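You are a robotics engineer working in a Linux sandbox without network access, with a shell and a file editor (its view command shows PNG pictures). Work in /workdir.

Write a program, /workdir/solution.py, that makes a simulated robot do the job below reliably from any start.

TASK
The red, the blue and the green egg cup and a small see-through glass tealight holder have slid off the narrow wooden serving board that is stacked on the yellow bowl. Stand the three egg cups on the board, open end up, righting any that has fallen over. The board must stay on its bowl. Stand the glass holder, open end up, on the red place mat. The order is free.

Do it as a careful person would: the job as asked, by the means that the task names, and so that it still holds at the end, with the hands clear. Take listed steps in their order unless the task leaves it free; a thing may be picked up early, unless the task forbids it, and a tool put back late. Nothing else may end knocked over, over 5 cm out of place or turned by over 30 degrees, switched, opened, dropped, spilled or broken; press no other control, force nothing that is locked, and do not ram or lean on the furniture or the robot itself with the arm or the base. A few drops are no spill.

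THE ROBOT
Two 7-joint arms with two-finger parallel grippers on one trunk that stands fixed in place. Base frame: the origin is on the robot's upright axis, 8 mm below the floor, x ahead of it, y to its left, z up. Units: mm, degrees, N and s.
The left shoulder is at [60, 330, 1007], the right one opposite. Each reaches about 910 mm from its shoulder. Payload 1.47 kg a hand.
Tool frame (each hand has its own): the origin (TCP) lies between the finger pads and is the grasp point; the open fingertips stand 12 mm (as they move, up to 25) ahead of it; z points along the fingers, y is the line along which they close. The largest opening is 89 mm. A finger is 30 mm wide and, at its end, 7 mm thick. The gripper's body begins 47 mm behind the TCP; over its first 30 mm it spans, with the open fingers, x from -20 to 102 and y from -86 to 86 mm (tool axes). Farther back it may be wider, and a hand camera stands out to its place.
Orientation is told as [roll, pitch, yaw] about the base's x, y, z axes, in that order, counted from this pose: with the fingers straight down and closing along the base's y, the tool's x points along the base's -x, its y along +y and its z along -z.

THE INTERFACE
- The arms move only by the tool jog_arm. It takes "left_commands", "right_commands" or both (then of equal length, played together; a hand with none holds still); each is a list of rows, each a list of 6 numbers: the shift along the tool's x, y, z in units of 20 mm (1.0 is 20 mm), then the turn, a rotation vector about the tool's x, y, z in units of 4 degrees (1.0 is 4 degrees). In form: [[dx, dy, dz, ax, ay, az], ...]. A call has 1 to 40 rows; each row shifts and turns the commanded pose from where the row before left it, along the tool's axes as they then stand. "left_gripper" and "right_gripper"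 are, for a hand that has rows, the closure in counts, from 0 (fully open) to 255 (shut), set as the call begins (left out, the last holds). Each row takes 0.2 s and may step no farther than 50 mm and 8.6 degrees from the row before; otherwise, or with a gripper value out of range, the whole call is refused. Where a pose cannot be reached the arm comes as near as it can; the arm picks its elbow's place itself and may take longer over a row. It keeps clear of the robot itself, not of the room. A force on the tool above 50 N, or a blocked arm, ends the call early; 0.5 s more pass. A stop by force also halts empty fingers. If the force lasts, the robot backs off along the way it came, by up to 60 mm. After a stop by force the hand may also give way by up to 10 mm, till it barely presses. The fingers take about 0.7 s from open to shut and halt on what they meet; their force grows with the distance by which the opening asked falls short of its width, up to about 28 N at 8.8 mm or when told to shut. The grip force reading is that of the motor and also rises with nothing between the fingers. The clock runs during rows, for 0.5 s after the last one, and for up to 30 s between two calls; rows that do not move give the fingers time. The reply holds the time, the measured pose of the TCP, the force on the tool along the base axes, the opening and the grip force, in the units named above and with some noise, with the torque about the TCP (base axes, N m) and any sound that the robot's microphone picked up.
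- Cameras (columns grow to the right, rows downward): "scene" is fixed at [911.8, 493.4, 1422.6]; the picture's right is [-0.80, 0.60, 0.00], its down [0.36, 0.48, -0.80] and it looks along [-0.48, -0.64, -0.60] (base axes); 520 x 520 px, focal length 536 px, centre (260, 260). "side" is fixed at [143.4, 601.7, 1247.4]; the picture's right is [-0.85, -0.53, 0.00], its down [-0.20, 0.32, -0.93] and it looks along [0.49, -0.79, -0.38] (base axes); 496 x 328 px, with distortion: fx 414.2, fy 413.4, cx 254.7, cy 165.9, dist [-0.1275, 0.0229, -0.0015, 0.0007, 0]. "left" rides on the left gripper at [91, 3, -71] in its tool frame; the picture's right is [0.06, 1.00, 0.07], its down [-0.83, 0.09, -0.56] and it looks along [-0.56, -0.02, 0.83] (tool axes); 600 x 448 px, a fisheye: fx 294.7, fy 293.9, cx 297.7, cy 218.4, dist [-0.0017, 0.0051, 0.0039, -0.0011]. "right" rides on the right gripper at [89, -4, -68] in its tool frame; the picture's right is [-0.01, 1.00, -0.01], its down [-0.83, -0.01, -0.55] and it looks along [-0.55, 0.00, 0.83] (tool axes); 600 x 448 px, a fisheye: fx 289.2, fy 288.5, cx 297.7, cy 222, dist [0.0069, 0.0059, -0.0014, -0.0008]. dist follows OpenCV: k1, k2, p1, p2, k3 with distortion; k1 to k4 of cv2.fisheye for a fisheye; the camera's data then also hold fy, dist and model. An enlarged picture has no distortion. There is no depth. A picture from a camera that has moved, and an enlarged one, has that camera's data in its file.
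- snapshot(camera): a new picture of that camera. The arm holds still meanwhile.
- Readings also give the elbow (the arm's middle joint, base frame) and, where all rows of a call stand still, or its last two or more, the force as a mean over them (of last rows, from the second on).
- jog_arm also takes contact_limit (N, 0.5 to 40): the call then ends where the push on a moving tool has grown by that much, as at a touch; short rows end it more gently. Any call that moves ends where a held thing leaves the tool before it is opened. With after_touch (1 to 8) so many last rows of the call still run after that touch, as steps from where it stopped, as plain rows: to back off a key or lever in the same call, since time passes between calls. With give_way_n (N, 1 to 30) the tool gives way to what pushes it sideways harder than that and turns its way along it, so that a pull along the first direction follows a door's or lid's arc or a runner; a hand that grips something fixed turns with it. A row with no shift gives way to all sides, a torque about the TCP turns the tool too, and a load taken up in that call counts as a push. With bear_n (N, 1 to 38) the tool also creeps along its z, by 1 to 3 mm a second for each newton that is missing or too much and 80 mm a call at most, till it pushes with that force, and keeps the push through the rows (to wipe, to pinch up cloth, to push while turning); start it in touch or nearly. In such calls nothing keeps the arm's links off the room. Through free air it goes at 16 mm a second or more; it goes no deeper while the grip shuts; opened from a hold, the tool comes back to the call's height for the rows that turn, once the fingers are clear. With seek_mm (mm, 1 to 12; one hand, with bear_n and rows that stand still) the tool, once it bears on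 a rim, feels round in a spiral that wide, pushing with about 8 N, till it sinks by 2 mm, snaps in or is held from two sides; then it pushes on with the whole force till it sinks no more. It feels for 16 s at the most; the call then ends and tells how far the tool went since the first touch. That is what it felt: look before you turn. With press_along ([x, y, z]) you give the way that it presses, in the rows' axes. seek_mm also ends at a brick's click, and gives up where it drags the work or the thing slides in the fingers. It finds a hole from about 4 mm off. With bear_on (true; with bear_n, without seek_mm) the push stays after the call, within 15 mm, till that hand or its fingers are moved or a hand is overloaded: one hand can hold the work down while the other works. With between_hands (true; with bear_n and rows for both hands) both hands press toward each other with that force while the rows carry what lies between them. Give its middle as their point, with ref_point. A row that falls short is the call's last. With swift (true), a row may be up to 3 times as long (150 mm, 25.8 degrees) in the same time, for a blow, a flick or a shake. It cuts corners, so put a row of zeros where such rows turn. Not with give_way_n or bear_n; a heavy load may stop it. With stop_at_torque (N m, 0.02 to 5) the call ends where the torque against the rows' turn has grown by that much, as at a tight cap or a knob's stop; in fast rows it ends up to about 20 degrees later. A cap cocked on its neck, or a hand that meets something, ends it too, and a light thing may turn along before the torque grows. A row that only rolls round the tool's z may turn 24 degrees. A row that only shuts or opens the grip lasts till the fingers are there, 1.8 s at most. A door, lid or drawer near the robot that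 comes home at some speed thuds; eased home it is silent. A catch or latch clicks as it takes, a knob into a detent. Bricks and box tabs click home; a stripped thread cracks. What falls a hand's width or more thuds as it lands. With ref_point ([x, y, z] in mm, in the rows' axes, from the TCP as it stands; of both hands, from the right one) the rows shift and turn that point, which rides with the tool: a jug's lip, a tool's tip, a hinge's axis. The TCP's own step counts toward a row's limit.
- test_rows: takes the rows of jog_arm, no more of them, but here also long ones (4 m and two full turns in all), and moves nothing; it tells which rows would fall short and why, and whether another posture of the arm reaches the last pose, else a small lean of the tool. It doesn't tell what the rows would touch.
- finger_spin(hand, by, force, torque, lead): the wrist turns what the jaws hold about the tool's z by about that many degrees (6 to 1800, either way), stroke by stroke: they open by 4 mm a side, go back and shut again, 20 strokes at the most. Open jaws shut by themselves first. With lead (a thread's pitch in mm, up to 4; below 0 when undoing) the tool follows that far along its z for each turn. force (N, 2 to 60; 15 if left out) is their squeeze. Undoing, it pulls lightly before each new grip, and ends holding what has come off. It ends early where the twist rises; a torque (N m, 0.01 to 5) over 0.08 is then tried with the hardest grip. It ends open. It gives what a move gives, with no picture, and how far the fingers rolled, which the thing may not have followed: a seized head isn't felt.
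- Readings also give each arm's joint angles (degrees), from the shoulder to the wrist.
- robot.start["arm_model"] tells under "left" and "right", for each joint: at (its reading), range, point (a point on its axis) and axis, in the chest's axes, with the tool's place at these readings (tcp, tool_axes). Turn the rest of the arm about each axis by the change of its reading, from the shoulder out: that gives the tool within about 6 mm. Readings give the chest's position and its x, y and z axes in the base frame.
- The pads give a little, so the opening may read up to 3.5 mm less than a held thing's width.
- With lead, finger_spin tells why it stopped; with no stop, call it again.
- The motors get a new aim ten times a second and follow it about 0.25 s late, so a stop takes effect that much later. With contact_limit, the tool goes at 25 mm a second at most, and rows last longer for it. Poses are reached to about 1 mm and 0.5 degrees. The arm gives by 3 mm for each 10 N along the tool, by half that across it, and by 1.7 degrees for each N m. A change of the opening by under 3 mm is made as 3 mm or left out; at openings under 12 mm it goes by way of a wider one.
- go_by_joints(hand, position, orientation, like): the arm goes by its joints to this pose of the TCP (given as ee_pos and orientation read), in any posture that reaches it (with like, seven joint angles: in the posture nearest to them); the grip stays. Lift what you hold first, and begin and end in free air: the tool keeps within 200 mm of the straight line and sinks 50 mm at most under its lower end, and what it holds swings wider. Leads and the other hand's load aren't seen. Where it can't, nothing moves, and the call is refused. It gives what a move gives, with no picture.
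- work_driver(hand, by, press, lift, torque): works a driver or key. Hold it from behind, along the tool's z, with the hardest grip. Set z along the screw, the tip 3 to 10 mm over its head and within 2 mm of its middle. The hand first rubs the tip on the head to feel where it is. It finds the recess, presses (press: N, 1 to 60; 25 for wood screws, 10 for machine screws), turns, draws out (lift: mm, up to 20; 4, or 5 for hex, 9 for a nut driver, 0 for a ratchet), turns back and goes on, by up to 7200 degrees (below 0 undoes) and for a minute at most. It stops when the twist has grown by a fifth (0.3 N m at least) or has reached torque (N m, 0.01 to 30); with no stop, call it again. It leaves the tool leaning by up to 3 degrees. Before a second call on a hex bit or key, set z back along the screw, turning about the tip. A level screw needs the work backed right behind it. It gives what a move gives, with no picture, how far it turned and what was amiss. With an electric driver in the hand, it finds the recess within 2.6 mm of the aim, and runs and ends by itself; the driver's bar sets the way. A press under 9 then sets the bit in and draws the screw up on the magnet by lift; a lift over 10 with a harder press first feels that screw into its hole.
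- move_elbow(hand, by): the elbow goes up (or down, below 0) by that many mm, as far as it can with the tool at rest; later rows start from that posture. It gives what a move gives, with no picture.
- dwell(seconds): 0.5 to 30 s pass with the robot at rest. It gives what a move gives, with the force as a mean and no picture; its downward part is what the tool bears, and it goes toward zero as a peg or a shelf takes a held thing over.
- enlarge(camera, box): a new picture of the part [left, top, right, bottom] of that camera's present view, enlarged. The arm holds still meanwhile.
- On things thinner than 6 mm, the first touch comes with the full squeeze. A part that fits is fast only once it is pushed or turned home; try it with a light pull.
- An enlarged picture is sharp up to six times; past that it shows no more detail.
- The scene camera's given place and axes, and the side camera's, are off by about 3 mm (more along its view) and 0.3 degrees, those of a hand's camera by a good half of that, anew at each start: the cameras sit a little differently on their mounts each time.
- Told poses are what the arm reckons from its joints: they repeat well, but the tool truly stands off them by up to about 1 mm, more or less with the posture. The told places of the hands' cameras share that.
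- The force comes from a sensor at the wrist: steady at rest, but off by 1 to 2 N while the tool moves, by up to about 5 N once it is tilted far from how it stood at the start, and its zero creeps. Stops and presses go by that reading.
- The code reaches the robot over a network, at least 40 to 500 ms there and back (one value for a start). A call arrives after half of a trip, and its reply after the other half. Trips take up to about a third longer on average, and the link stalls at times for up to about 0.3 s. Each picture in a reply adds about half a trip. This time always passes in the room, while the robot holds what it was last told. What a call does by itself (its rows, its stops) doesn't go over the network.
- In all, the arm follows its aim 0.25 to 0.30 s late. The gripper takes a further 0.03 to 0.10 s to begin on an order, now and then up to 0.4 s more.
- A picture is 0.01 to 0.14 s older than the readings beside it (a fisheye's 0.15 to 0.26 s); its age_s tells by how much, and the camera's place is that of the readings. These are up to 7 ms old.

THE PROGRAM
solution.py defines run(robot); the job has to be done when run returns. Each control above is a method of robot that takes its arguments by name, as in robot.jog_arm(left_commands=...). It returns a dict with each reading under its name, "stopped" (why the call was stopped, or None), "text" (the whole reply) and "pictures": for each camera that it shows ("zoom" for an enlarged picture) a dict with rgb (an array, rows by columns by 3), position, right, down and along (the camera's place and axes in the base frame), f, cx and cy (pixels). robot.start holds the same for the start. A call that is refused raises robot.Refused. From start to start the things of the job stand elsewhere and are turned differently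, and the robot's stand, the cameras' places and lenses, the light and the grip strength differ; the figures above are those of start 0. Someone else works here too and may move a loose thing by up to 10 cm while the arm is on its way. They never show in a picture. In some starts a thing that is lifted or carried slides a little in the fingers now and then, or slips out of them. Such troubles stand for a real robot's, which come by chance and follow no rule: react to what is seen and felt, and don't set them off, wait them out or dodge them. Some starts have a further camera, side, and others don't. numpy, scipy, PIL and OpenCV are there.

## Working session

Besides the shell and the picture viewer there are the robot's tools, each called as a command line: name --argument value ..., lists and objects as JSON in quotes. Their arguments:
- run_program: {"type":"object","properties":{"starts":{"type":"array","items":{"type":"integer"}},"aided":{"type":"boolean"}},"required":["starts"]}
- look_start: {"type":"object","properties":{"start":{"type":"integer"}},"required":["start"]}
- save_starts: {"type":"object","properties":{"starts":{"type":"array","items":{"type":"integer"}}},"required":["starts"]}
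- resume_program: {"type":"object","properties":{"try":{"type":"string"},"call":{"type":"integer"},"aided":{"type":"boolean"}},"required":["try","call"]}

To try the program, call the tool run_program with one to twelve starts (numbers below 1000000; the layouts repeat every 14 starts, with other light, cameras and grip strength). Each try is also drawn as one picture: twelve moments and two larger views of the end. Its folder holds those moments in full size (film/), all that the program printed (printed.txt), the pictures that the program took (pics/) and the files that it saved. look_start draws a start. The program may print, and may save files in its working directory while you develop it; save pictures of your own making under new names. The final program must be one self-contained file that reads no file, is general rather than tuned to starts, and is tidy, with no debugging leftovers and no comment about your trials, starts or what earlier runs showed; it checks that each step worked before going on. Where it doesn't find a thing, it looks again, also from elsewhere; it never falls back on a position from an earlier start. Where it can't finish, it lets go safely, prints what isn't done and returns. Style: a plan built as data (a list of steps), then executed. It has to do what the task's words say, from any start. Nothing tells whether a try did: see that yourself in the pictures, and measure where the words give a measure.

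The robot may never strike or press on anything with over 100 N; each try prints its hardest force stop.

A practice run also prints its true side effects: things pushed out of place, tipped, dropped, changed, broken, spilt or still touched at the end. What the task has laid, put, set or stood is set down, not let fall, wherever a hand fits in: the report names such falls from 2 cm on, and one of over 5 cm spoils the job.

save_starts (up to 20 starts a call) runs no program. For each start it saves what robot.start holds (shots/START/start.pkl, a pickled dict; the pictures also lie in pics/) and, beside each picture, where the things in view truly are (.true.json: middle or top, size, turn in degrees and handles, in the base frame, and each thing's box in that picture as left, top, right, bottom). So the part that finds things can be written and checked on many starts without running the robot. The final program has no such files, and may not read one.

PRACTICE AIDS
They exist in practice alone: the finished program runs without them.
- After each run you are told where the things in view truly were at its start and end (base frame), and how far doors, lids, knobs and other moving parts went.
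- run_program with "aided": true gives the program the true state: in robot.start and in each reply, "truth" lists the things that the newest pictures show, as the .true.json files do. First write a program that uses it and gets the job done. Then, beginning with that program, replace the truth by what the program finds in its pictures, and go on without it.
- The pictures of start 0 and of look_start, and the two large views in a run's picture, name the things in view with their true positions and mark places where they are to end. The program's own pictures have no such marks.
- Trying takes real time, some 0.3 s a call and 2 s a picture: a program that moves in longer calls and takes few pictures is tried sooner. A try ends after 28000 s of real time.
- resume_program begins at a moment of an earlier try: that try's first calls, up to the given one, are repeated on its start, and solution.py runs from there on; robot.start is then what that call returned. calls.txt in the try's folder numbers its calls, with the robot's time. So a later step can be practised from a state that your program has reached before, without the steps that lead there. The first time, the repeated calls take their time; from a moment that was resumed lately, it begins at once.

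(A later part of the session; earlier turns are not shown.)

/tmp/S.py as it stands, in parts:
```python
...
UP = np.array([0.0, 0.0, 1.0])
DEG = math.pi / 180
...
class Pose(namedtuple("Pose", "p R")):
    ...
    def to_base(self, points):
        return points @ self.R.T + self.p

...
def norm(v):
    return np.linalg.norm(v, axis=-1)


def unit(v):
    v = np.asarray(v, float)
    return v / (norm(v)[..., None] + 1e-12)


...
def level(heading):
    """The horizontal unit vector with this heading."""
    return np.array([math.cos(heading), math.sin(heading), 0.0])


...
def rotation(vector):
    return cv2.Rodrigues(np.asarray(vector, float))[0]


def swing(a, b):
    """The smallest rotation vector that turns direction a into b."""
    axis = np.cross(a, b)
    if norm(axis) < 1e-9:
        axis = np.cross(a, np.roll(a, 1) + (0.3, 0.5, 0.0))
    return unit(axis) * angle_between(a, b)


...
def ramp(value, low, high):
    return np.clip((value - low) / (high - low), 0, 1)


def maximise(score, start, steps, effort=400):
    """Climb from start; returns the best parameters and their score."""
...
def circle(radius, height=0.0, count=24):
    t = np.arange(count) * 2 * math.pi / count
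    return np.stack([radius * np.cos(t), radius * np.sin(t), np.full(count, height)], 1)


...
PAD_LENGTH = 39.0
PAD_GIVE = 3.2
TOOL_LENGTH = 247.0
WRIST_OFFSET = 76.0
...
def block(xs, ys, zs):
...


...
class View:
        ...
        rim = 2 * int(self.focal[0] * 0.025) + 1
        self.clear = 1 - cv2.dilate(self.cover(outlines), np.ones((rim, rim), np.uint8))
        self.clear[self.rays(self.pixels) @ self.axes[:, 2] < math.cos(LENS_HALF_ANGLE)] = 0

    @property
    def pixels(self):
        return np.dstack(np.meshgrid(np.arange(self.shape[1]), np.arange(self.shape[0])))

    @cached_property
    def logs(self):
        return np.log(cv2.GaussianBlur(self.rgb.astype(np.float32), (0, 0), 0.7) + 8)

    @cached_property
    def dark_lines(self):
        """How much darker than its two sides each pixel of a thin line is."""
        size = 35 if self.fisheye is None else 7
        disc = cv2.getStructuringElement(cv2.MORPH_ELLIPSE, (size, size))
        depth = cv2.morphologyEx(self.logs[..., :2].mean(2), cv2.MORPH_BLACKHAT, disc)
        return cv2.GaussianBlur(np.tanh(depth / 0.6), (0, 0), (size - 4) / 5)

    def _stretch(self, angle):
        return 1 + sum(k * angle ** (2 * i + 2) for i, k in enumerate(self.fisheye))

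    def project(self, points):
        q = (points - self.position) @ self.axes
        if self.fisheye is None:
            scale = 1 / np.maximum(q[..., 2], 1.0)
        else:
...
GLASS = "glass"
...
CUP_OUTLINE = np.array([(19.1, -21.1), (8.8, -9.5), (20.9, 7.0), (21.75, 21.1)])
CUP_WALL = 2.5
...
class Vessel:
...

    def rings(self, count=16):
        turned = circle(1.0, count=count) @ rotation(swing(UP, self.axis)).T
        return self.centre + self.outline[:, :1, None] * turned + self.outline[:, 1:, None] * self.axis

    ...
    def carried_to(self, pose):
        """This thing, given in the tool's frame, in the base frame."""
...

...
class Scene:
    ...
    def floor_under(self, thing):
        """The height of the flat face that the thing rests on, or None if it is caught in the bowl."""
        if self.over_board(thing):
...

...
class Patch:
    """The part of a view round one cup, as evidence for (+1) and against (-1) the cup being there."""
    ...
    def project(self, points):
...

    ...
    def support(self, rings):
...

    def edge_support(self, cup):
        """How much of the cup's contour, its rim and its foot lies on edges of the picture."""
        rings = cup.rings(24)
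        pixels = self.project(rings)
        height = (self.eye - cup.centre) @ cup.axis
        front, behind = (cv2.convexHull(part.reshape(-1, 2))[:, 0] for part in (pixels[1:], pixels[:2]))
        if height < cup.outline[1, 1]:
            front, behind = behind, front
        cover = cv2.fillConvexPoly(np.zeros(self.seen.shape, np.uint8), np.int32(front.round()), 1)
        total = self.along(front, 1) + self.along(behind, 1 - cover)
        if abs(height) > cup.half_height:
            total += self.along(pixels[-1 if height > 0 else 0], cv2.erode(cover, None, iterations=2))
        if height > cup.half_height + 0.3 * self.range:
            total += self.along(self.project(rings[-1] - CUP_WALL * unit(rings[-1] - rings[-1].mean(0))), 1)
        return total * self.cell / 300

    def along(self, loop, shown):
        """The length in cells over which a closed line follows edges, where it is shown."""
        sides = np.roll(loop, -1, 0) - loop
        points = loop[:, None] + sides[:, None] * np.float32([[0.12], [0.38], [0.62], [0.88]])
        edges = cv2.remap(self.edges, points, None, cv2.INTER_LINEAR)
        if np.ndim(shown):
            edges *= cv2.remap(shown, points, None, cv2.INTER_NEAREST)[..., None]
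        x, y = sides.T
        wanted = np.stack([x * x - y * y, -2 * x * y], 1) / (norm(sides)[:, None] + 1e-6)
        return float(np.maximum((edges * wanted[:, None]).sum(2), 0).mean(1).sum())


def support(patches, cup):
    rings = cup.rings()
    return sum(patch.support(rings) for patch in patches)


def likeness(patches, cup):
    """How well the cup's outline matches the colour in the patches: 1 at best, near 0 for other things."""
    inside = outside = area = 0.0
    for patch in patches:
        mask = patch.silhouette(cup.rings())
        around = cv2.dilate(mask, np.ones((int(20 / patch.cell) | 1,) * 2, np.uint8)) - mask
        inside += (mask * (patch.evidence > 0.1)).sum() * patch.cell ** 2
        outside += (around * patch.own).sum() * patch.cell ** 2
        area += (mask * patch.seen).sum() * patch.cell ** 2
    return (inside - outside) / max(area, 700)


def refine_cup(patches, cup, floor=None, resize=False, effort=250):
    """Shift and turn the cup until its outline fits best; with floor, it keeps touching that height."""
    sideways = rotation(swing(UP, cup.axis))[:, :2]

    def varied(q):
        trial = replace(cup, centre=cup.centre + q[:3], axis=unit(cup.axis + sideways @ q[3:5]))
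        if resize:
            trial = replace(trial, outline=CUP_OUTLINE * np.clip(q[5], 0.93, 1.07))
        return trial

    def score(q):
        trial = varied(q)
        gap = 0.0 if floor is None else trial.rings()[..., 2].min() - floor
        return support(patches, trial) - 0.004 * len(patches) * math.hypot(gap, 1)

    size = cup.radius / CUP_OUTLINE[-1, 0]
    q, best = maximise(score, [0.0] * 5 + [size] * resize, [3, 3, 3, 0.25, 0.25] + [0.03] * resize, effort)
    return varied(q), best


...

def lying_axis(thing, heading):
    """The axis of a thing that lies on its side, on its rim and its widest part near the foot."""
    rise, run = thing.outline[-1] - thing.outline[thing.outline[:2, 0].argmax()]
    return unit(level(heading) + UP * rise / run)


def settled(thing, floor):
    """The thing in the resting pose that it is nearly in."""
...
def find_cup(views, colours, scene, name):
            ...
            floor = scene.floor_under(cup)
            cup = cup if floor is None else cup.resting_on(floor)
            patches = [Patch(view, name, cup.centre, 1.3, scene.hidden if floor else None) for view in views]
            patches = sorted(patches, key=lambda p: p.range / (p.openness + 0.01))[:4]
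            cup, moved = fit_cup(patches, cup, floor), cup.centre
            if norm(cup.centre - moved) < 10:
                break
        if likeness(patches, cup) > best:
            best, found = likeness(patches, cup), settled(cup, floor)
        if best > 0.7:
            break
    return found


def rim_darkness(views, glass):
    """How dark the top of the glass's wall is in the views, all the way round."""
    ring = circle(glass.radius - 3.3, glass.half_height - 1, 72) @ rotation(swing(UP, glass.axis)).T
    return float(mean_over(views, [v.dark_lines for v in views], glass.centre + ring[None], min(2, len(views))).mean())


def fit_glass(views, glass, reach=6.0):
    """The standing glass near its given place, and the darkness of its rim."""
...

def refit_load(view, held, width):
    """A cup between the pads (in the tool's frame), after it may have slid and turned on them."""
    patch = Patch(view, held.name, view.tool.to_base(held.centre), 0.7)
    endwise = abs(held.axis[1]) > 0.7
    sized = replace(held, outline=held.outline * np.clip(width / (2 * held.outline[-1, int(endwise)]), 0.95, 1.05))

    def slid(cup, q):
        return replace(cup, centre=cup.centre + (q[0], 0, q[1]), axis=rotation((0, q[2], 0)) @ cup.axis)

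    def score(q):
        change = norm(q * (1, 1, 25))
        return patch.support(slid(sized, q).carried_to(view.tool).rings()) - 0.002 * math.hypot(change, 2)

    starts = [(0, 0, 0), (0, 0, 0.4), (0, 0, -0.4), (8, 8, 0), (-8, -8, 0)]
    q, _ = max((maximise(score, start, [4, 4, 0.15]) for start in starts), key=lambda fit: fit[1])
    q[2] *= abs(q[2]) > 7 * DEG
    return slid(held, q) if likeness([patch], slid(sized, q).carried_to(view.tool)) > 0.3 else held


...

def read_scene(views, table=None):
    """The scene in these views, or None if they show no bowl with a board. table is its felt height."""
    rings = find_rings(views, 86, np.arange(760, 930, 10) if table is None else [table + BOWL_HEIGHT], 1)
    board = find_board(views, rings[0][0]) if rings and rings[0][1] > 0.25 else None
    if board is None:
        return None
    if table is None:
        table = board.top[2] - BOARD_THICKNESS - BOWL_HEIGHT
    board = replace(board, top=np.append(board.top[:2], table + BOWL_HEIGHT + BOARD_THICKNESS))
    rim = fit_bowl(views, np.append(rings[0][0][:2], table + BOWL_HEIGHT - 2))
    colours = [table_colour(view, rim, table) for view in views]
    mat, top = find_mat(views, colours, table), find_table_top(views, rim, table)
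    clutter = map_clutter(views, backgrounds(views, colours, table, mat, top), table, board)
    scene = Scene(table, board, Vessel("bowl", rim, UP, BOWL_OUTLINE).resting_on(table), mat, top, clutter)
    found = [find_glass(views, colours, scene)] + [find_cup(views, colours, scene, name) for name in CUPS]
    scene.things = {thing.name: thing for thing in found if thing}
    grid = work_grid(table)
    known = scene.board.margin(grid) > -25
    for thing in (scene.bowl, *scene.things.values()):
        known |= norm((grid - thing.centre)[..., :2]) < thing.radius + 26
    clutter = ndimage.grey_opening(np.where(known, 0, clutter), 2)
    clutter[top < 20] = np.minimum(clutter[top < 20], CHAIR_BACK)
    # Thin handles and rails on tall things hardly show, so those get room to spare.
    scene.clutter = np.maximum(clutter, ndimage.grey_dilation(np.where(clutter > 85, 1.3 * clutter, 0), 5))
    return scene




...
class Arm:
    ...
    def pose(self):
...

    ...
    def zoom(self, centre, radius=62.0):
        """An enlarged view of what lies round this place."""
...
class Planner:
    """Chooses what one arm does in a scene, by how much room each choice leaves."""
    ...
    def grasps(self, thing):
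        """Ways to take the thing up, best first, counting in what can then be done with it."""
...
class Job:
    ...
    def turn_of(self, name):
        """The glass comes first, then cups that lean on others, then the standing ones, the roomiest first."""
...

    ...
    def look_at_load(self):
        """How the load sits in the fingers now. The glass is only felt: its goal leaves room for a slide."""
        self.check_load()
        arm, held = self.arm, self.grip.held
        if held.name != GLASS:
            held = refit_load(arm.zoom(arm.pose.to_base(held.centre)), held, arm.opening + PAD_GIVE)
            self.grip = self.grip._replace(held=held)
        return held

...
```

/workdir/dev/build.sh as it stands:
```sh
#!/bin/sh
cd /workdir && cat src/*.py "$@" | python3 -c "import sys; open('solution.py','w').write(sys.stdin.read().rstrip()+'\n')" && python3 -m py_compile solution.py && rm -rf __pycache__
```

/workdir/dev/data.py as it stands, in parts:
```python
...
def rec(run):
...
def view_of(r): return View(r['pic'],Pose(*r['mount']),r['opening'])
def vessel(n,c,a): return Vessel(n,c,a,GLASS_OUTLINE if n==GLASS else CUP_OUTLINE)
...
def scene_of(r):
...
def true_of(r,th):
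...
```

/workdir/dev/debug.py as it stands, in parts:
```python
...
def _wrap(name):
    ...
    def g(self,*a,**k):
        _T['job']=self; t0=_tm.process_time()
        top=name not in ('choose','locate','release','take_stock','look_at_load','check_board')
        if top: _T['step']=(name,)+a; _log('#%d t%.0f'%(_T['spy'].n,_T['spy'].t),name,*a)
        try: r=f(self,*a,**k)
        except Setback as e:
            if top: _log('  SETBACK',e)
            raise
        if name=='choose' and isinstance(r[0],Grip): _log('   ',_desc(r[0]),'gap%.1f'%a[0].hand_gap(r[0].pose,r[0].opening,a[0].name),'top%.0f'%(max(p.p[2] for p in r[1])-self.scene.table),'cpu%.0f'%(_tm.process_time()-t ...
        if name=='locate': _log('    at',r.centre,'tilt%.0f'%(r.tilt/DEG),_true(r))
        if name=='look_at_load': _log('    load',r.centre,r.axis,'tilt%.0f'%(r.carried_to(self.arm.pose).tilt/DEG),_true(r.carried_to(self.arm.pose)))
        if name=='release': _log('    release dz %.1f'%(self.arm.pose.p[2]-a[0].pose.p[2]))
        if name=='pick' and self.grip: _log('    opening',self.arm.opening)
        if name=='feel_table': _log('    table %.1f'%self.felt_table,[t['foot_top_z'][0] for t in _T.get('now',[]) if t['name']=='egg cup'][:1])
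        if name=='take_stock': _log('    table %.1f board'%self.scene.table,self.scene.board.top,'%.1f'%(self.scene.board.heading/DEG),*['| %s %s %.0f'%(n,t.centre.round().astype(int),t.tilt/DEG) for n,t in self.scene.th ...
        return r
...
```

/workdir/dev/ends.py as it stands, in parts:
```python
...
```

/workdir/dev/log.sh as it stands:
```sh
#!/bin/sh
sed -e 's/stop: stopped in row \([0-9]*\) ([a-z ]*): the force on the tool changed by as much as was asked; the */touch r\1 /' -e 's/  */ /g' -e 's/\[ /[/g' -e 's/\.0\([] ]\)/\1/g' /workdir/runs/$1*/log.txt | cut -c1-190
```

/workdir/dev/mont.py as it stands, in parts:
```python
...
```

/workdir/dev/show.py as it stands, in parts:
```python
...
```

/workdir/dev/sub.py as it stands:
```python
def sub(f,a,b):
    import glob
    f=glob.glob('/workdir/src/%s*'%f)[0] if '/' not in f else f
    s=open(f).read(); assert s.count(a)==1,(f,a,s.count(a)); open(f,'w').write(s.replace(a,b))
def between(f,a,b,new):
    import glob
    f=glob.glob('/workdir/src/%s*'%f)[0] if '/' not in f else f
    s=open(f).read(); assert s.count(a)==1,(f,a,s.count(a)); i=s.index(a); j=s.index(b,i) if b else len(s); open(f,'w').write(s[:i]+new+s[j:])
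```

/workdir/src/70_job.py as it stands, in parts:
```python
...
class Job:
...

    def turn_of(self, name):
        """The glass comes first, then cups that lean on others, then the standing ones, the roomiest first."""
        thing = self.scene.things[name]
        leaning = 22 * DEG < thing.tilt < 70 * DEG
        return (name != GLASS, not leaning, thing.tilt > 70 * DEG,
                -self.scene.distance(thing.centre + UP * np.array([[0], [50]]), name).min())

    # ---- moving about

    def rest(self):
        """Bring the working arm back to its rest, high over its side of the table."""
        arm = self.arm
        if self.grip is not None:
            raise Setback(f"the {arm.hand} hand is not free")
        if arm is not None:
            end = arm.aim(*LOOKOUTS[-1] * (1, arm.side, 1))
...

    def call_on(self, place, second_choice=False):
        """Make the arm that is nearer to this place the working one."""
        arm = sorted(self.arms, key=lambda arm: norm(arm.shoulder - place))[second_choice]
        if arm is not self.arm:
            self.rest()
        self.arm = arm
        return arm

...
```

View /workdir/view/a.png

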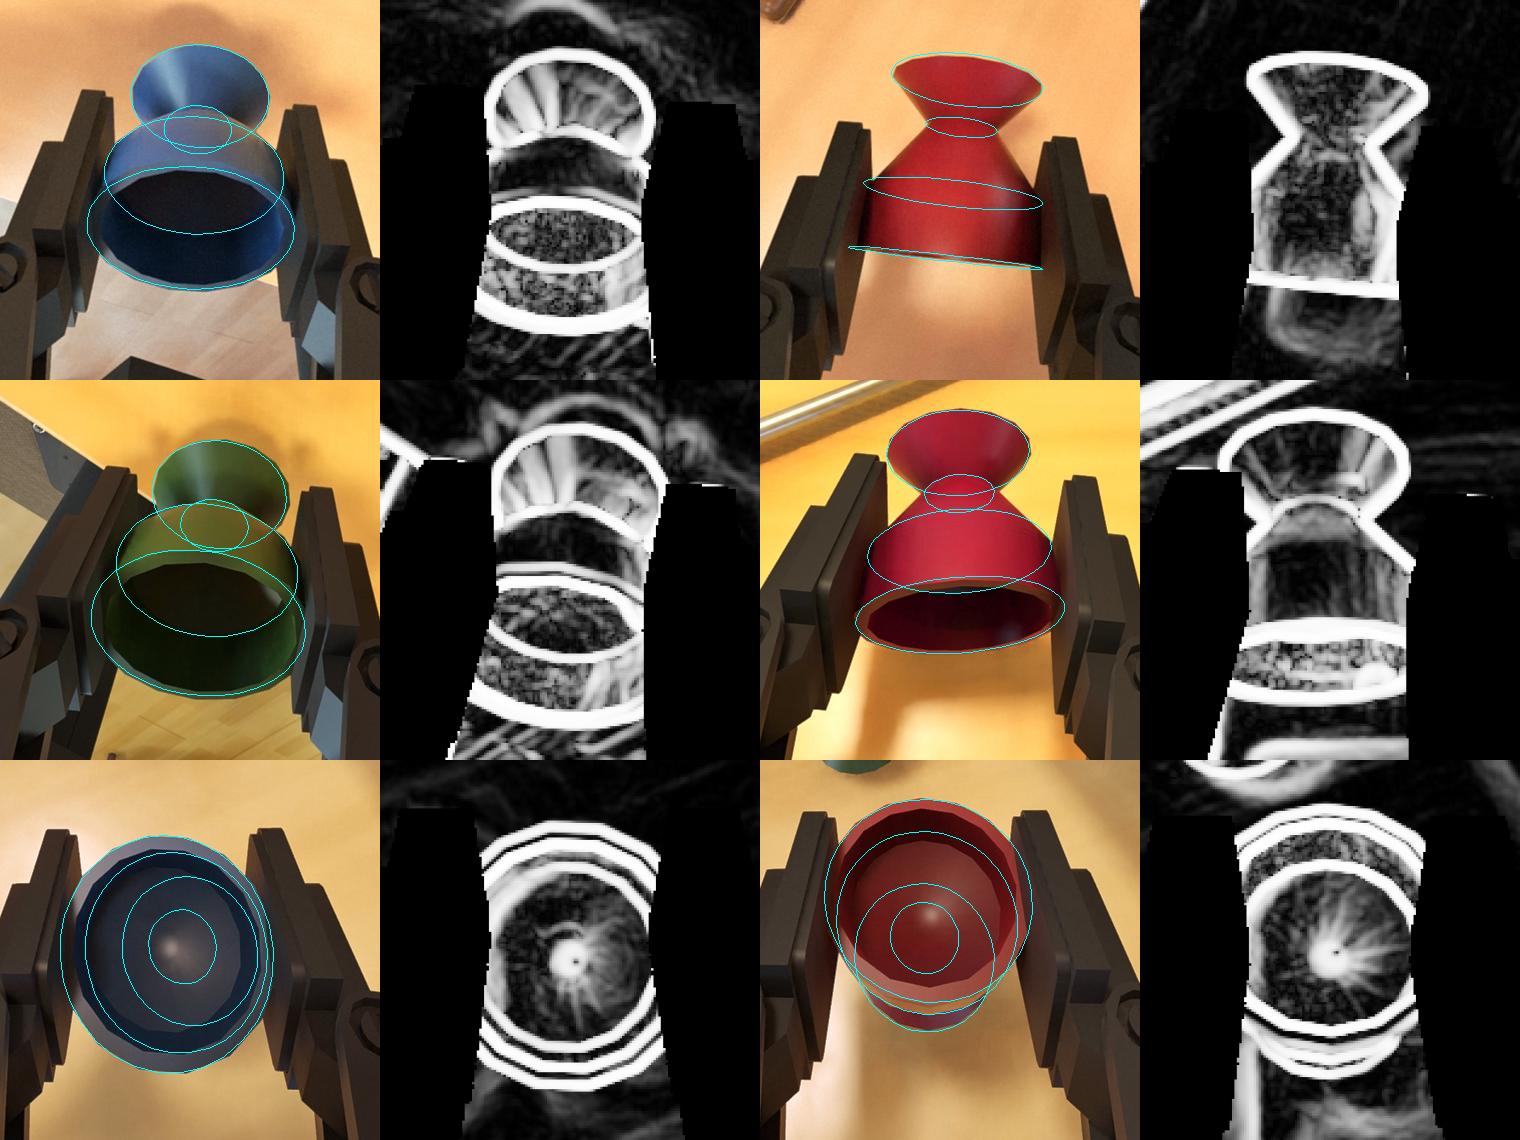

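```bash
cd /workdir && PYTHONPATH=dev python3 - <<'E'
from sub import *
between('44','''    def edge_support(self, cup):''','''def support(patches, cup):''','''    def edge_support(self, cup):
        """How much of the cup's contour and of the rings that face the camera lies on edges of the picture."""
        rings = cup.rings(24)
        pixels = self.project(rings)
        height = (self.eye - cup.centre) @ cup.axis
        front, behind = (cv2.convexHull(part.reshape(-1, 2))[:, 0] for part in (pixels[1:], pixels[:2]))
        if height < cup.outline[1, 1]:
            front, behind = behind, front
        cover = self.inside(front)
        total = self.along(front) + self.along(behind, 1 - cover)
        if abs(height) > cup.half_height:
            total += self.along(pixels[-1 if height > 0 else 0], cv2.erode(cover, None, iterations=2))
        if height > cup.half_height:
            crease, lip = self.project(rings[2:] - CUP_WALL * unit(rings[-1] - rings[-1].mean(0)))
            steepness = ramp((height - cup.half_height) / self.range, 0.15, 0.45)
            total += steepness * (self.along(lip) + 0.7 * self.along(crease, self.inside(lip)))
        return total * self.cell / 300

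    def inside(self, loop):
        return cv2.fillConvexPoly(np.zeros(self.seen.shape, np.uint8), np.int32(loop.round()), 1)

    def along(self, loop, shown=None):
        """The length in cells over which a closed line follows edges, where it is shown."""
        sides = np.roll(loop, -1, 0) - loop
        points = loop[:, None] + sides[:, None] * np.float32([[0.12], [0.38], [0.62], [0.88]])
        edges = cv2.remap(self.edges, points, None, cv2.INTER_LINEAR)
        if shown is not None:
            edges *= cv2.remap(shown, points, None, cv2.INTER_NEAREST)[..., None]
        x, y = sides.T
        wanted = np.stack([x * x - y * y, -2 * x * y], 1) / (norm(sides)[:, None] + 1e-6)
        return float((np.maximum((edges * wanted[:, None]).sum(2), 0) * norm(edges)).mean(1).sum())


''')
between('44','''def support(patches, cup):''','''def likeness''','''def support(patches, cup, by_edges=False):
    rings = cup.rings()
    return sum(patch.support(rings) + (patch.edge_support(cup) if by_edges else 0.0) for patch in patches)


''')
between('44','''def refine_cup(''','''def lying_axis''','''def refine_cup(patches, cup, floor, resize=False, by_edges=False, effort=250):
    """Shift and turn the cup until its outline fits best; it keeps touching the floor's height, if any."""
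    sideways = rotation(swing(UP, cup.axis))[:, :2]

    def varied(q):
        trial = replace(cup, centre=cup.centre + q[:3], axis=unit(cup.axis + sideways @ q[3:5]))
        if resize:
            trial = replace(trial, outline=CUP_OUTLINE * np.clip(q[5], 0.94, 1.06))
        return trial

    def score(q):
        trial = varied(q)
        gap = 0.0 if floor is None else trial.rings()[..., 2].min() - floor
        return support(patches, trial, by_edges) - 0.004 * len(patches) * math.hypot(gap, 1)

    steps = np.array([3, 3, 3, 0.25, 0.25] + [0.03] * resize) / (1 + by_edges)
    q, best = maximise(score, [0.0] * 5 + [cup.radius / CUP_OUTLINE[-1, 0]] * resize, steps, effort)
    return varied(q), best


def fit_cup(patches, cup, floor, by_edges=False):
    """The pose and size of a cup near its given place, whichever way up it is."""
    axes = [UP, -UP] + [unit(level(h) + UP * rise) for rise, step in ((0, 45), (1.1, 90), (-1.1, 120))
                        for h in np.arange(0, 360, step) * DEG]
    trials = [refine_cup(patches, replace(cup, axis=axis), floor, effort=70) for axis in axes]
    shortlist = trials[:2] + sorted(trials[2:], key=lambda t: -t[1])[:3]
    trials = [refine_cup(patches, trial, floor) for trial, _ in shortlist]
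    if by_edges:
        starts = [cup] + [trial for trial, _ in trials] + [replace(t, axis=a) for (t, _), a in zip(trials, axes[:2])]
        trials = [refine_cup(patches, settled(start, floor), floor, by_edges=True, effort=150) for start in starts]
    return refine_cup(patches, max(trials, key=lambda t: t[1])[0], floor, True, by_edges, 400)[0]


''')
sub('44','best, found = likeness(patches, cup), settled(cup, floor)','best, found = likeness(patches, cup), settled(replace(cup, outline=CUP_OUTLINE), floor)')
between('44','''def refit_load(''','''def read_scene''','''def refit_load(scene, view, held):
    """A cup between the pads, in the tool's frame, after it may have slid and turned on them."""
    patch = Patch(view, held.name, view.tool.to_base(held.centre), 0.7, scene.hidden)

    def slid(q):
        return replace(held, centre=held.centre + q[:3], axis=rotation(q[3:]) @ held.axis)

    def score(q):
        cup, change = slid(q).carried_to(view.tool), norm(q * (1, 2, 1, 25, 25, 25))
        return 0.6 * patch.support(cup.rings()) + patch.edge_support(cup) - 0.005 * math.hypot(change, 2)

    shifts = np.arange(-18, 19, 3.0)
    starts = [np.array([x, 0, z, 0, turn * DEG, 0]) for x in shifts for z in shifts for turn in range(-24, 25, 8)]
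    fits = [maximise(score, start, [1.5] * 3 + [0.08] * 3, 200)
            for start in [np.zeros(6)] + sorted(starts, key=score)[-5:]]
    q = max(fits, key=lambda fit: fit[1])[0]
    if likeness([patch], slid(q).carried_to(view.tool)) < 0.3:
        return held
    return slid(q * (1, 0, 1, 0, abs(q[4]) > 5 * DEG, 0))


def refit(scene, thing, views, any_way_up):
    """The thing as these close views show it near its given place, or None if one of them does not."""
    floor = scene.floor_under(thing)
    if thing.name == GLASS:
        glass, _ = fit_glass(views, thing, 12.0)
        return glass if min(rim_darkness([view], glass) for view in views) > 0.1 else None
    patches = [Patch(view, thing.name, thing.centre, 0.8, scene.hidden if floor else None) for view in views]
    if any_way_up:
        cup = fit_cup(patches, thing, floor, by_edges=True)
    else:
        shifted = (replace(thing, centre=thing.centre + shift) for shift in block(*[range(-14, 15, 2)] * 2, [0]))
        cup = max(shifted, key=lambda trial: support(patches, trial, by_edges=True))
        cup, _ = refine_cup(patches, cup, floor, by_edges=True)
    agreed = all(likeness([patch], cup) > 0.4 for patch in patches if patch.openness > 0.6)
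    return settled(cup, floor) if agreed and likeness(patches, cup) > 0.45 else None


''')
sub('30','''    def rings(self, count=16):
        turned = circle(1.0, count=count) @ rotation(swing(UP, self.axis)).T
''','''    @cached_property
    def axes(self):
        """A frame whose third axis is the thing's own."""
        x, y, z = self.axis
        sign = math.copysign(1.0, z)
        k = -1 / (sign + z)
        return np.array([[1 + sign * k * x * x, k * x * y, x], [sign * k * x * y, sign + k * y * y, y],
                         [-sign * x, -y, z]])

    def rings(self, count=16):
        turned = circle(1.0, count=count) @ self.axes.T
''')
sub('44','''    sideways = rotation(swing(UP, cup.axis))[:, :2]

''','')
sub('44','sideways @ q[3:5]','cup.axes[:, :2] @ q[3:5]')
sub('44','rotation(swing(UP, glass.axis)).T','glass.axes.T')
sub('10','''    return np.linalg.norm(v, axis=-1)''','''    return np.sqrt(np.square(v).sum(-1))''')
sub('70','refit_load(arm.zoom(arm.pose.to_base(held.centre)), held, arm.opening + PAD_GIVE)','refit_load(self.scene, arm.zoom(arm.pose.to_base(held.centre)), held)')
sub('10','PAD_GIVE = 3.2\n','')
E
cat > dev/eval_close.py <<'E'
import sys; sys.path.insert(0,'dev')
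from data import *
for run in sys.argv[1:]:
    R=rec(run); ups=[]; cur={}; held=None; line=run[:3]+run[9:]
    for r in R:
        if r['pic'].get('model')=='fisheye' or not r['step'] or len(r['step'])<2: continue
        st,nm=r['step'][:2]; v=view_of(r); sc=scene_of(r); t0=time.time()
        def rep(tag,th):
            global line
            if th is None: line+=' %s NONE'%tag; return
            t=true_of(r,th); line+=' %s %.1f %d/%d'%(tag,norm(th.centre-t['centre']),round(th.tilt/DEG),t['tilt'])
            if tag=='I': line+=' D%+.1f'%(2*th.radius-t['size'][0])
            if nm==GLASS: line+='(%.2f)'%rim_darkness([v],th)
            elif tag!='h': line+='(%.2f)'%likeness([Patch(v,nm,th.centre,0.8,sc.hidden)],th)
        if st=='inspect':
            ups=(ups if len(ups)==1 else [])+[v]; held=None
            if len(ups)==2: print(line); line='  '+nm; cur[nm]=refit(sc,sc.things[nm],ups,True); rep('I',cur[nm])
        elif cur.get(nm) is None: continue
        elif st=='pick': rep('P',refit(sc,cur[nm],ups+[v,v],False))
        elif r['held']:
            if nm==GLASS: continue
            held=refit_load(sc,v,held or replace(vessel(*r['held']),outline=cur[nm].outline)); last=held.carried_to(v.tool); rep('h',last)
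        else: rep('V',refit(sc,sc.things[nm] if nm==GLASS else settled(last,sc.floor_under(last)),[v],False))
    print(line)
E
time (python3 dev/eval_close.py 007 008_start1 008_start2 > /tmp/a.txt &  python3 dev/eval_close.py 008_start3 008_start6 > /tmp/b.txt; wait); cat /tmp/a.txt /tmp/b.txt
```

```text
007
  glass I 3.6 0/0 D+0.0(0.24) P 4.3 0/0(0.62)
  glass I 2.9 0/0 D+0.0(0.27) P 3.1 0/0(0.67) V 3.7 0/0(0.70)
  green I 2.5 0/0 D-0.8(0.80) P 2.8 0/0(0.90)
  green I 1.2 0/0 D-0.8(0.69) P 1.1 0/0(0.92) h 0.9 0/1 h 1.6 0/1 V 4.1 0/0(0.83)
  red I 2.4 0/0 D-0.8(0.86) P 3.0 0/0(0.94) h 1.8 0/1 h 0.9 0/1 V 2.4 0/0(0.95)
  blue I 2.2 0/0 D-0.5(0.87) P 2.4 0/0(0.96) h 0.9 0/2 h 0.9 0/1
0081
  glass I 1.2 0/0 D+0.0(0.71) P 1.4 0/0(0.65) V 1.3 0/0(0.66)
  blue I 1.8 0/0 D+0.1(0.88) P 1.8 0/0(0.87) h 1.6 0/1 h 2.5 0/1 h 2.2 0/1 V 2.0 0/0(0.86)
  green I 1.5 0/0 D-0.0(0.87) P 1.5 0/0(0.94) h 3.8 1/1 h 2.3 29/29 h 2.4 8/8 h 2.8 8/8 V 2.1 0/0(0.84)
  red I 1.4 86/88 D-0.2(0.91) P 2.2 86/88(0.93) h 1.3 87/88 h 3.6 0/3 h 1.0 0/3 V 2.1 0/0(0.93)
  green I 2.2 0/0 D-0.8(0.71)
  red I 0.7 0/0 D-0.5(0.77) P 0.9 0/0(0.86) h 0.6 0/0 h 1.4 0/0 h 6.4 0/0 V 2.6 0/0(0.86)
0082
  glass I 1.2 0/0 D+0.0(0.74) P 0.8 0/0(0.65) V 1.3 0/0(0.68)
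  green I 2.5 0/0 D+1.0(0.74) P 2.2 0/0(0.82) h 2.3 0/1 h 2.5 0/1 h 2.5 0/1 V 4.7 0/0(0.88)
  blue I 0.6 0/0 D+0.8(0.79) P 0.9 0/0(0.87) h 2.7 0/1 h 3.3 0/1 h 3.5 0/0 V 4.4 0/0(0.93)
  red I 2.5 86/88 D+0.3(0.76) P 3.5 86/88(0.93) h 4.6 86/88 h 3.2 0/8 h 3.7 0/8 V 6.2 0/0(0.93)
0083
  glass I 1.4 0/0 D+0.0(0.72) P 1.7 0/0(0.75) V 2.2 0/0(0.78)
  blue I 1.6 0/0 D-0.2(0.83) P 2.2 0/0(0.87) h 1.3 0/1 h 1.2 0/1 h 1.1 0/0 V 2.3 0/0(0.95)
  red I 2.9 0/0 D-0.5(0.75) P 3.0 0/0(0.85) h 3.2 0/0 h 4.1 9/9 h 3.6 9/9 h 5.2 9/9 V 2.2 0/0(0.84)
  green I 3.3 0/0 D-0.5(0.75) P NONE
  green I 2.0 0/0 D+0.3(0.79) P 3.3 0/0(0.46) h 1.7 1/1 h 2.3 0/0 h 1.8 0/0 V 2.2 0/0(0.86)
0086
  glass I 2.2 0/0 D+0.0(0.32) P 2.3 0/0(0.73) V 2.2 0/0(0.77)
  red I 1.9 35/37 D+0.5(0.86) P 2.5 36/37(0.96) h 5.6 35/36 h 4.1 0/1 h 4.1 0/1 V 2.0 0/0(0.96)
  green I 0.7 0/0 D+0.5(0.86) P 0.5 0/0(0.79) h 2.1 0/0 h 1.9 0/1 h 1.8 0/0 V 1.4 0/0(0.90)
  blue I 0.6 0/0 D+0.3(0.79) P 0.5 0/0(0.87) h 2.6 0/1 h 2.6 0/1 h 3.1 0/1 V 2.1 0/0(0.93)
real	1m37.070s
user	2m36.991s
sys	0m1.376s
```

```bash
cd /workdir && PYTHONPATH=dev python3 - <<'E'
from sub import *
sub('44','''min(rim_darkness([view], glass) for view in views) > 0.1 else None''','''all(fit_glass([view], glass)[1] > 0.25 for view in views) else None''')
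sub('44','likeness([patch], cup) > 0.4 for','likeness([patch], cup) > 0.3 for')
sub('44','likeness(patches, cup) > 0.45 else','likeness(patches, cup) > 0.4 else')
between('70','''    def turn_of(self, name):''','''    # ---- moving about''','''    def turn_of(self, name):
        """The glass comes first, then cups that lean on others, then those that are easiest to take."""
        if name == GLASS:
            return -math.inf
        cup = self.scene.things[name]
        planner = Planner(self.scene, self.arms_by_reach(cup.centre)[0], name)
        return next(planner.grasps(cup), (math.inf,))[0] - 50 * (22 * DEG < cup.tilt < 70 * DEG)

''')
sub('70','''    def call_on(self, place, second_choice=False):
        """Make the arm that is nearer to this place the working one."""
        arm = sorted(self.arms, key=lambda arm: norm(arm.shoulder - place))[second_choice]
''','''    def arms_by_reach(self, place):
        return sorted(self.arms, key=lambda arm: norm(arm.shoulder - place))

    def call_on(self, place, second_choice=False):
        """Make the arm that is nearer to this place the working one."""
        arm = self.arms_by_reach(place)[second_choice]
''')
sub('dev/debug.py',"if name=='look_at_load':","if name=='look_at_load' and r.name!=GLASS:")
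E
dev/build.sh dev/debug.py
```

```text
(no output)
```

run_program --starts '[0,10,11,12,13]' --aided true

```text
start 0: the program ran to its end; ended at 724 s after 339 calls; force stops 0; side effects: none; picture: runs/009_start0/film.png
truly, at the start (base frame, mm): egg cup middle [666.0, 156.0, 778.0], turned 135.0 degrees; serving board middle [643.0, -43.0, 841.0], turned 101.0 degrees; egg cup middle [552.0, 132.0, 778.0], turned 146.0 degrees; egg cup middle [724.0, 39.0, 777.0], turned 51.0 degrees; tealight holder middle [536.0, -168.0, 787.0], turned -99.0 degrees; place mat middle [658.0, -461.0, 759.0], its own corners [[495.0, -235.0, 759.0], [488.0, -682.0, 759.0], [821.0, -687.0, 759.0], [828.0, -240.0, 759.0]], 100% lying open
truly, at the end (base frame, mm): egg cup middle [644.0, -43.0, 865.0], turned 150.0 degrees; serving board middle [643.0, -43.0, 841.0], turned 101.0 degrees; egg cup middle [653.0, -97.0, 865.0], turned 132.0 degrees; egg cup middle [790.0, 7.0, 777.0], turned -103.0 degrees; tealight holder middle [644.0, -474.0, 788.0], turned -132.0 degrees; place mat middle [658.0, -461.0, 759.0], its own corners [[495.0, -235.0, 759.0], [488.0, -682.0, 759.0], [821.0, -687.0, 759.0], [828.0, -240.0, 759.0]], 100% lying open
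truly, parts that move: coffee mill crank turns from 0 (shut) to 360 (open) degrees: -0 at the start, -0 to -0 on the way, -0 at the end; coffee mill drawer slides from 0 (shut) to 85 (open) mm: 0 at the start, 0 to 0 on the way, 0 at the end; lighter button slides from 0 (shut) to 5 (open) mm: -0 at the start, -0 to -0 on the way, -0 at the end
Setback: the left arm stopped in row 5 (left hand): the held thing left the tool.
Setback: the left arm fell short.
Setback: the left arm finds no clear way.
Setback: the left arm finds no clear way.
Setback: the left arm finds no clear way.
Setback: the right arm finds no clear way.
Setback: the left arm finds no clear way.
Setback: the left arm finds no clear way.
Setback: the right arm finds no clear way.
Setback: the left arm finds no clear way.
Not done: the red egg cup does not stand on the board.

start 10: the program ran to its end; ended at 335 s after 140 calls; force stops 0; side effects: none; picture: runs/009_start10/film.png
truly, at the start (base frame, mm): egg cup middle [668.0, 362.0, 780.0], turned 76.0 degrees; serving board middle [684.0, -34.0, 843.0], turned -91.0 degrees; egg cup middle [573.0, 211.0, 780.0], turned 55.0 degrees; egg cup middle [707.0, 152.0, 778.0], turned -8.0 degrees; tealight holder middle [562.0, -185.0, 788.0], turned -105.0 degrees; place mat middle [695.0, -463.0, 760.0], its own corners [[525.0, -242.0, 760.0], [533.0, -689.0, 760.0], [866.0, -683.0, 760.0], [858.0, -236.0, 760.0]], 100% lying open
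truly, at the end (base frame, mm): egg cup middle [687.0, 19.0, 866.0], turned -23.0 degrees; serving board middle [685.0, -34.0, 843.0], turned -91.0 degrees; egg cup middle [687.0, -35.0, 866.0], turned 36.0 degrees; egg cup middle [684.0, -92.0, 866.0], turned 112.0 degrees; tealight holder middle [678.0, -439.0, 789.0], turned -131.0 degrees; place mat middle [695.0, -463.0, 760.0], its own corners [[525.0, -242.0, 760.0], [533.0, -689.0, 760.0], [866.0, -683.0, 760.0], [858.0, -236.0, 760.0]], 100% lying open; gas lighter middle [797.0, 387.0, 770.0], turned -45.0 degrees; lighter button middle [771.0, 414.0, 784.0], slid to -0.0 (shut 0.0, open 5.0)
truly, parts that move: coffee mill crank turns from 0 (shut) to 360 (open) degrees: -0 at the start, -0 to -0 on the way, -0 at the end; coffee mill drawer slides from 0 (shut) to 85 (open) mm: 0 at the start, 0 to 0 on the way, 0 at the end; lighter button slides from 0 (shut) to 5 (open) mm: -0 at the start, -0 to -0 on the way, -0 at the end; kitchen scale tare button slides from 0 (shut) to 2 (open) mm: -0 at the start, -0 to -0 on the way, -0 at the end

start 11: the program ran to its end; ended at 430 s after 184 calls; force stops 0; side effects: none; picture: runs/009_start11/film.png
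truly, at the start (base frame, mm): egg cup middle [541.0, 294.0, 779.0], turned 116.0 degrees; serving board middle [677.0, 12.0, 842.0], turned 90.0 degrees; egg cup middle [538.0, 145.0, 779.0], turned -164.0 degrees; egg cup middle [645.0, 112.0, 778.0], turned 131.0 degrees; tealight holder middle [566.0, -132.0, 788.0], turned -90.0 degrees; place mat middle [693.0, -416.0, 759.0], its own corners [[519.0, -198.0, 760.0], [534.0, -645.0, 760.0], [867.0, -633.0, 760.0], [852.0, -186.0, 760.0]], 100% lying open; enamel bowl middle [674.0, 14.0, 799.0], turned -89.0 degrees
truly, at the end (base frame, mm): egg cup middle [677.0, -40.0, 866.0], turned 83.0 degrees; serving board middle [677.0, 12.0, 842.0], turned 90.0 degrees; egg cup middle [678.0, 14.0, 866.0], turned 141.0 degrees; egg cup middle [673.0, 69.0, 866.0], turned 172.0 degrees; tealight holder middle [664.0, -426.0, 789.0], turned -124.0 degrees; place mat middle [693.0, -416.0, 759.0], its own corners [[519.0, -198.0, 760.0], [534.0, -645.0, 760.0], [867.0, -633.0, 760.0], [852.0, -186.0, 760.0]], 100% lying open; gas lighter middle [782.0, 333.0, 770.0], turned -47.0 degrees; lighter button middle [756.0, 361.0, 784.0], slid to -0.0 (shut 0.0, open 5.0)
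truly, parts that move: coffee mill crank turns from 0 (shut) to 360 (open) degrees: -0 at the start, -0 to -0 on the way, -0 at the end; coffee mill drawer slides from 0 (shut) to 85 (open) mm: 0 at the start, 0 to 0 on the way, 0 at the end; lighter button slides from 0 (shut) to 5 (open) mm: -0 at the start, -0 to -0 on the way, -0 at the end; kitchen scale tare button slides from 0 (shut) to 2 (open) mm: -0 at the start, -0 to -0 on the way, -0 at the end
Setback: the green one is not where it was expected.

start 12: the program ran to its end; ended at 348 s after 155 calls; force stops 0; side effects: none; picture: runs/009_start12/film.png
truly, at the start (base frame, mm): egg cup middle [603.0, 423.0, 778.0], turned 136.0 degrees; serving board middle [601.0, -28.0, 841.0], turned -100.0 degrees; egg cup middle [484.0, 247.0, 778.0], turned 31.0 degrees; egg cup middle [618.0, 69.0, 778.0], turned 77.0 degrees; tealight holder middle [457.0, -41.0, 786.0], turned 168.0 degrees; place mat middle [623.0, -436.0, 758.0], its own corners [[447.0, -220.0, 758.0], [467.0, -667.0, 758.0], [800.0, -651.0, 758.0], [780.0, -205.0, 758.0]], 100% lying open; enamel bowl middle [596.0, -31.0, 797.0], turned -99.0 degrees
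truly, at the end (base frame, mm): egg cup middle [601.0, -30.0, 865.0], turned 28.0 degrees; serving board middle [601.0, -28.0, 841.0], turned -100.0 degrees; egg cup middle [590.0, -83.0, 865.0], turned 1.0 degrees; egg cup middle [611.0, 27.0, 865.0], turned 132.0 degrees; tealight holder middle [624.0, -456.0, 787.0], turned 119.0 degrees; place mat middle [623.0, -436.0, 758.0], its own corners [[447.0, -220.0, 758.0], [467.0, -667.0, 758.0], [800.0, -651.0, 758.0], [780.0, -205.0, 758.0]], 100% lying open; lighter button middle [758.0, 371.0, 782.0], slid to -0.0 (shut 0.0, open 5.0); gas lighter middle [738.0, 339.0, 768.0], turned -121.0 degrees
truly, parts that move: coffee mill crank turns from 0 (shut) to 360 (open) degrees: -0 at the start, -0 to -0 on the way, -0 at the end; coffee mill drawer slides from 0 (shut) to 85 (open) mm: 0 at the start, 0 to 0 on the way, 0 at the end; lighter button slides from 0 (shut) to 5 (open) mm: -0 at the start, -0 to -0 on the way, -0 at the end; kitchen scale tare button slides from 0 (shut) to 2 (open) mm: -0 at the start, -0 to -0 on the way, -0 at the end

start 13: the program ran to its end; ended at 305 s after 135 calls; force stops 0; side effects: none; picture: runs/009_start13/film.png
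truly, at the start (base frame, mm): egg cup middle [659.0, 408.0, 777.0], turned -100.0 degrees; serving board middle [631.0, -40.0, 840.0], turned 77.0 degrees; egg cup middle [675.0, 182.0, 777.0], turned -96.0 degrees; egg cup middle [635.0, 158.0, 777.0], turned -88.0 degrees; tealight holder middle [516.0, -143.0, 785.0], turned -78.0 degrees; place mat middle [667.0, -424.0, 757.0], its own corners [[483.0, -215.0, 757.0], [520.0, -661.0, 757.0], [852.0, -633.0, 757.0], [815.0, -188.0, 757.0]], 100% lying open; enamel bowl middle [631.0, -36.0, 796.0], turned -97.0 degrees
truly, at the end (base frame, mm): egg cup middle [621.0, -89.0, 863.0], turned -140.0 degrees; serving board middle [631.0, -40.0, 840.0], turned 77.0 degrees; egg cup middle [631.0, -35.0, 863.0], turned 137.0 degrees; egg cup middle [643.0, 19.0, 863.0], turned -104.0 degrees; tealight holder middle [646.0, -438.0, 786.0], turned -111.0 degrees; place mat middle [667.0, -424.0, 757.0], its own corners [[483.0, -215.0, 757.0], [520.0, -661.0, 757.0], [852.0, -633.0, 757.0], [815.0, -188.0, 757.0]], 100% lying open; lighter button middle [741.0, 460.0, 781.0], slid to -0.0 (shut 0.0, open 5.0); gas lighter middle [739.0, 422.0, 767.0], turned -93.0 degrees
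truly, parts that move: coffee mill crank turns from 0 (shut) to 360 (open) degrees: -0 at the start, -0 to -0 on the way, -0 at the end; coffee mill drawer slides from 0 (shut) to 85 (open) mm: 0 at the start, 0 to 0 on the way, 0 at the end; lighter button slides from 0 (shut) to 5 (open) mm: -0 at the start, -0 to -0 on the way, -0 at the end; kitchen scale tare button slides from 0 (shut) to 2 (open) mm: -0 at the start, -0 to -0 on the way, -0 at the end
```

```bash
cd /workdir; dev/log.sh 009_start0 | sed -n '/inspect red/,$p' | uniq | awk '!/short:/ || c++<3' | head -44; for r in 10 11 12; do echo; dev/log.sh 009_start$r | grep -A9 'pick red' | grep -v 'touch\|put red' | head -8; done; python3 dev/show.py 009_start0 96-112,119-145 4 400
```

```text
#92 t208 inspect red
 at [726.3 40.1 778.4] tilt86 err [2.3 1.1 1.4] tilt 88
#98 t215 pick red
 p[726.8 47.1 803.5] h-144 t10 r-12 w41+19 held[0 0 26] [-0 -1 0] gap4.8 top107 cpu2
 at [726.7 37.7 778.5] tilt86 err [2.7 -1.3 1.5] tilt 88
 #104 stop: stopped in row 5 (left hand): the held thing left the tool; the commanded pose is now the [726.4, 44.6, 829.7] [0.1, -0.4, -0.3] 26.8
 SETBACK the left arm stopped in row 5 (left hand): the held thing left the tool
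 release dz 26.4
#106 t240 survey
 table 758.6 board [644.7 -41.4 845.2] 100.7 | glass [643 -472 788] 0 | red [727 33 779] 86 | blue [654 -95 866] 0 | green [646 -42 866] 0 cpu10
#123 t267 inspect red
 at [724.9 31.7 778.6] tilt86 err [0.9 -1.3 1.6] tilt 88
#129 t288 pick red
 p[721.1 42.3 802.8] h-148 t20 r-24 w41+19 held[-6 0 26] [-0 -1 0] gap3.5 top240 cpu2
 at [725.1 30.4 778.6] tilt86 err [1.1 -2.6 1.6] tilt 88
 SETBACK the left arm fell short
 release dz 48.5
#138 t318 survey
 table 758.6 board [644.5 -41.1 845.2] 101.1 | glass [643 -472 788] 0 | red [793 9 779] 86 | blue [654 -95 866] 0 | green [645 -42 866] 0 cpu10
#155 t345 inspect red
 at [792.8 8.8 778.5] tilt86 err [2.8 1.8 1.5] tilt 88
#161 t364 pick red
 SETBACK the left arm finds no clear way
#161 t364 survey
 table 758.6 board [643.9 -41.9 845.2] 100.9 | glass [643 -472 788] 0 | red [793 8 779] 86 | blue [654 -95 866] 0 | green [645 -42 866] 0 cpu10
#178 t392 inspect red
 at [792.9 9.2 778.5] tilt86 err [2.9 2.2 1.5] tilt 88
#184 t411 pick red
 SETBACK the left arm finds no clear way
#184 t411 survey
 table 758.6 board [644.7 -41 845.2] 101.1 | glass [643 -472 788] 0 | red [793 9 779] 86 | blue [654 -95 866] 0 | green [645 -42 866] 0 cpu10
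#201 t440 inspect red
 at [792.8 9.3 778.5] tilt86 err [2.8 2.3 1.5] tilt 88
#207 t459 pick red
 SETBACK the left arm finds no clear way
#207 t459 survey
 table 758.6 board [644.7 -41.6 845.2] 101 | glass [643 -472 788] 0 | red [794 8 779] 86 | blue [654 -95 866] 0 | green [646 -42 866] 0 cpu10
#224 t488 inspect red
 at [788.6 8.3 778.2] tilt86 err [-1.4 1.3 1.2] tilt 88
#230 t508 pick red
 SETBACK the right arm finds no clear way
#230 t508 survey
 table 758.6 board [644.8 -41.7 845.2] 101.1 | glass [643 -472 788] 0 | red [794 8 779] 86 | blue [654 -95 866] 0 | green [646 -42 866] 0 cpu9
#247 t536 inspect red

#98 t219 pick red
 p[709.7 183.4 790.1] h89 t-35 r-0 w43+19 held[-18 0 26] [0.8 -0 -0.6] gap11.7 top240 cpu2
 at [707.1 153.7 779.1] tilt86 err [0.1 1.7 1.1] tilt 88
 opening 39.5
 load [-21.9 0 31.5] [0.8 0 -0.5] tilt92 err [0.4 -5 -1.4] tilt 88
 p[685 -75.3 901.9] h-91 t57 r0 w43+19 held[-21.9 0 31.5] [0.8 0 -0.5] gap13 top300 cpu0
 load [-21.8 0 29.6] [0.9 0 -0.4] tilt7 err [0.4 1.1 -5.3] tilt 4
 load [-21.8 0 30.6] [0.9 0 -0.4] tilt7 err [0.1 0.3 -6.3] tilt 4

#124 t294 pick red
 p[627.3 128.9 789.1] h-45 t69 r0 w41+19 held[-2 0 26] [-0 1 -0] gap9.5 top54 cpu3
 at [644.9 112.8 778] tilt86 err [-0.1 0.8 -0] tilt 86
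 opening 41.5
 load [-2 0 28] [0 1 0] tilt90 err [1.1 1.8 -1.3] tilt 86
 p[647 285 807.3] h-0 t0 r0 w41+19 held[-2 0 28] [0 1 0] gap46.3 top79 cpu0
 load [-1.6 0 27.3] [0 1 0] tilt90 err [-0.4 2.9 0.4] tilt 81
 load [-1.7 0 27.5] [0 1 0] tilt90 err [-0.4 2.6 -0.3] tilt 81

#98 t226 pick red
 p[619.6 83.7 782.4] h-100 t69 r0 w43+19 held[0 0 14] [-0.9 -0 0.4] gap6.1 top80 cpu2
 at [617.2 70.5 777.4] tilt180 err [-0.8 1.5 -0.6] tilt 180
 opening 42.8
 load [2.4 0 15.6] [-0.9 0 0.4] tilt180 err [-0.8 0.5 1.2] tilt 179
 p[570.4 295.8 791.9] h-85 t-25 r-0 w43+19 held[2.4 0 15.6] [-0.9 0 0.4] gap29.6 top80 cpu0
 load [1.6 0 17.1] [-0.9 0 0.4] tilt86 err [-0.8 0.6 -1.8] tilt 87
 load [1.6 0 16.3] [-0.9 0 0.4] tilt86 err [-0.7 0.2 -0.9] tilt 89
```

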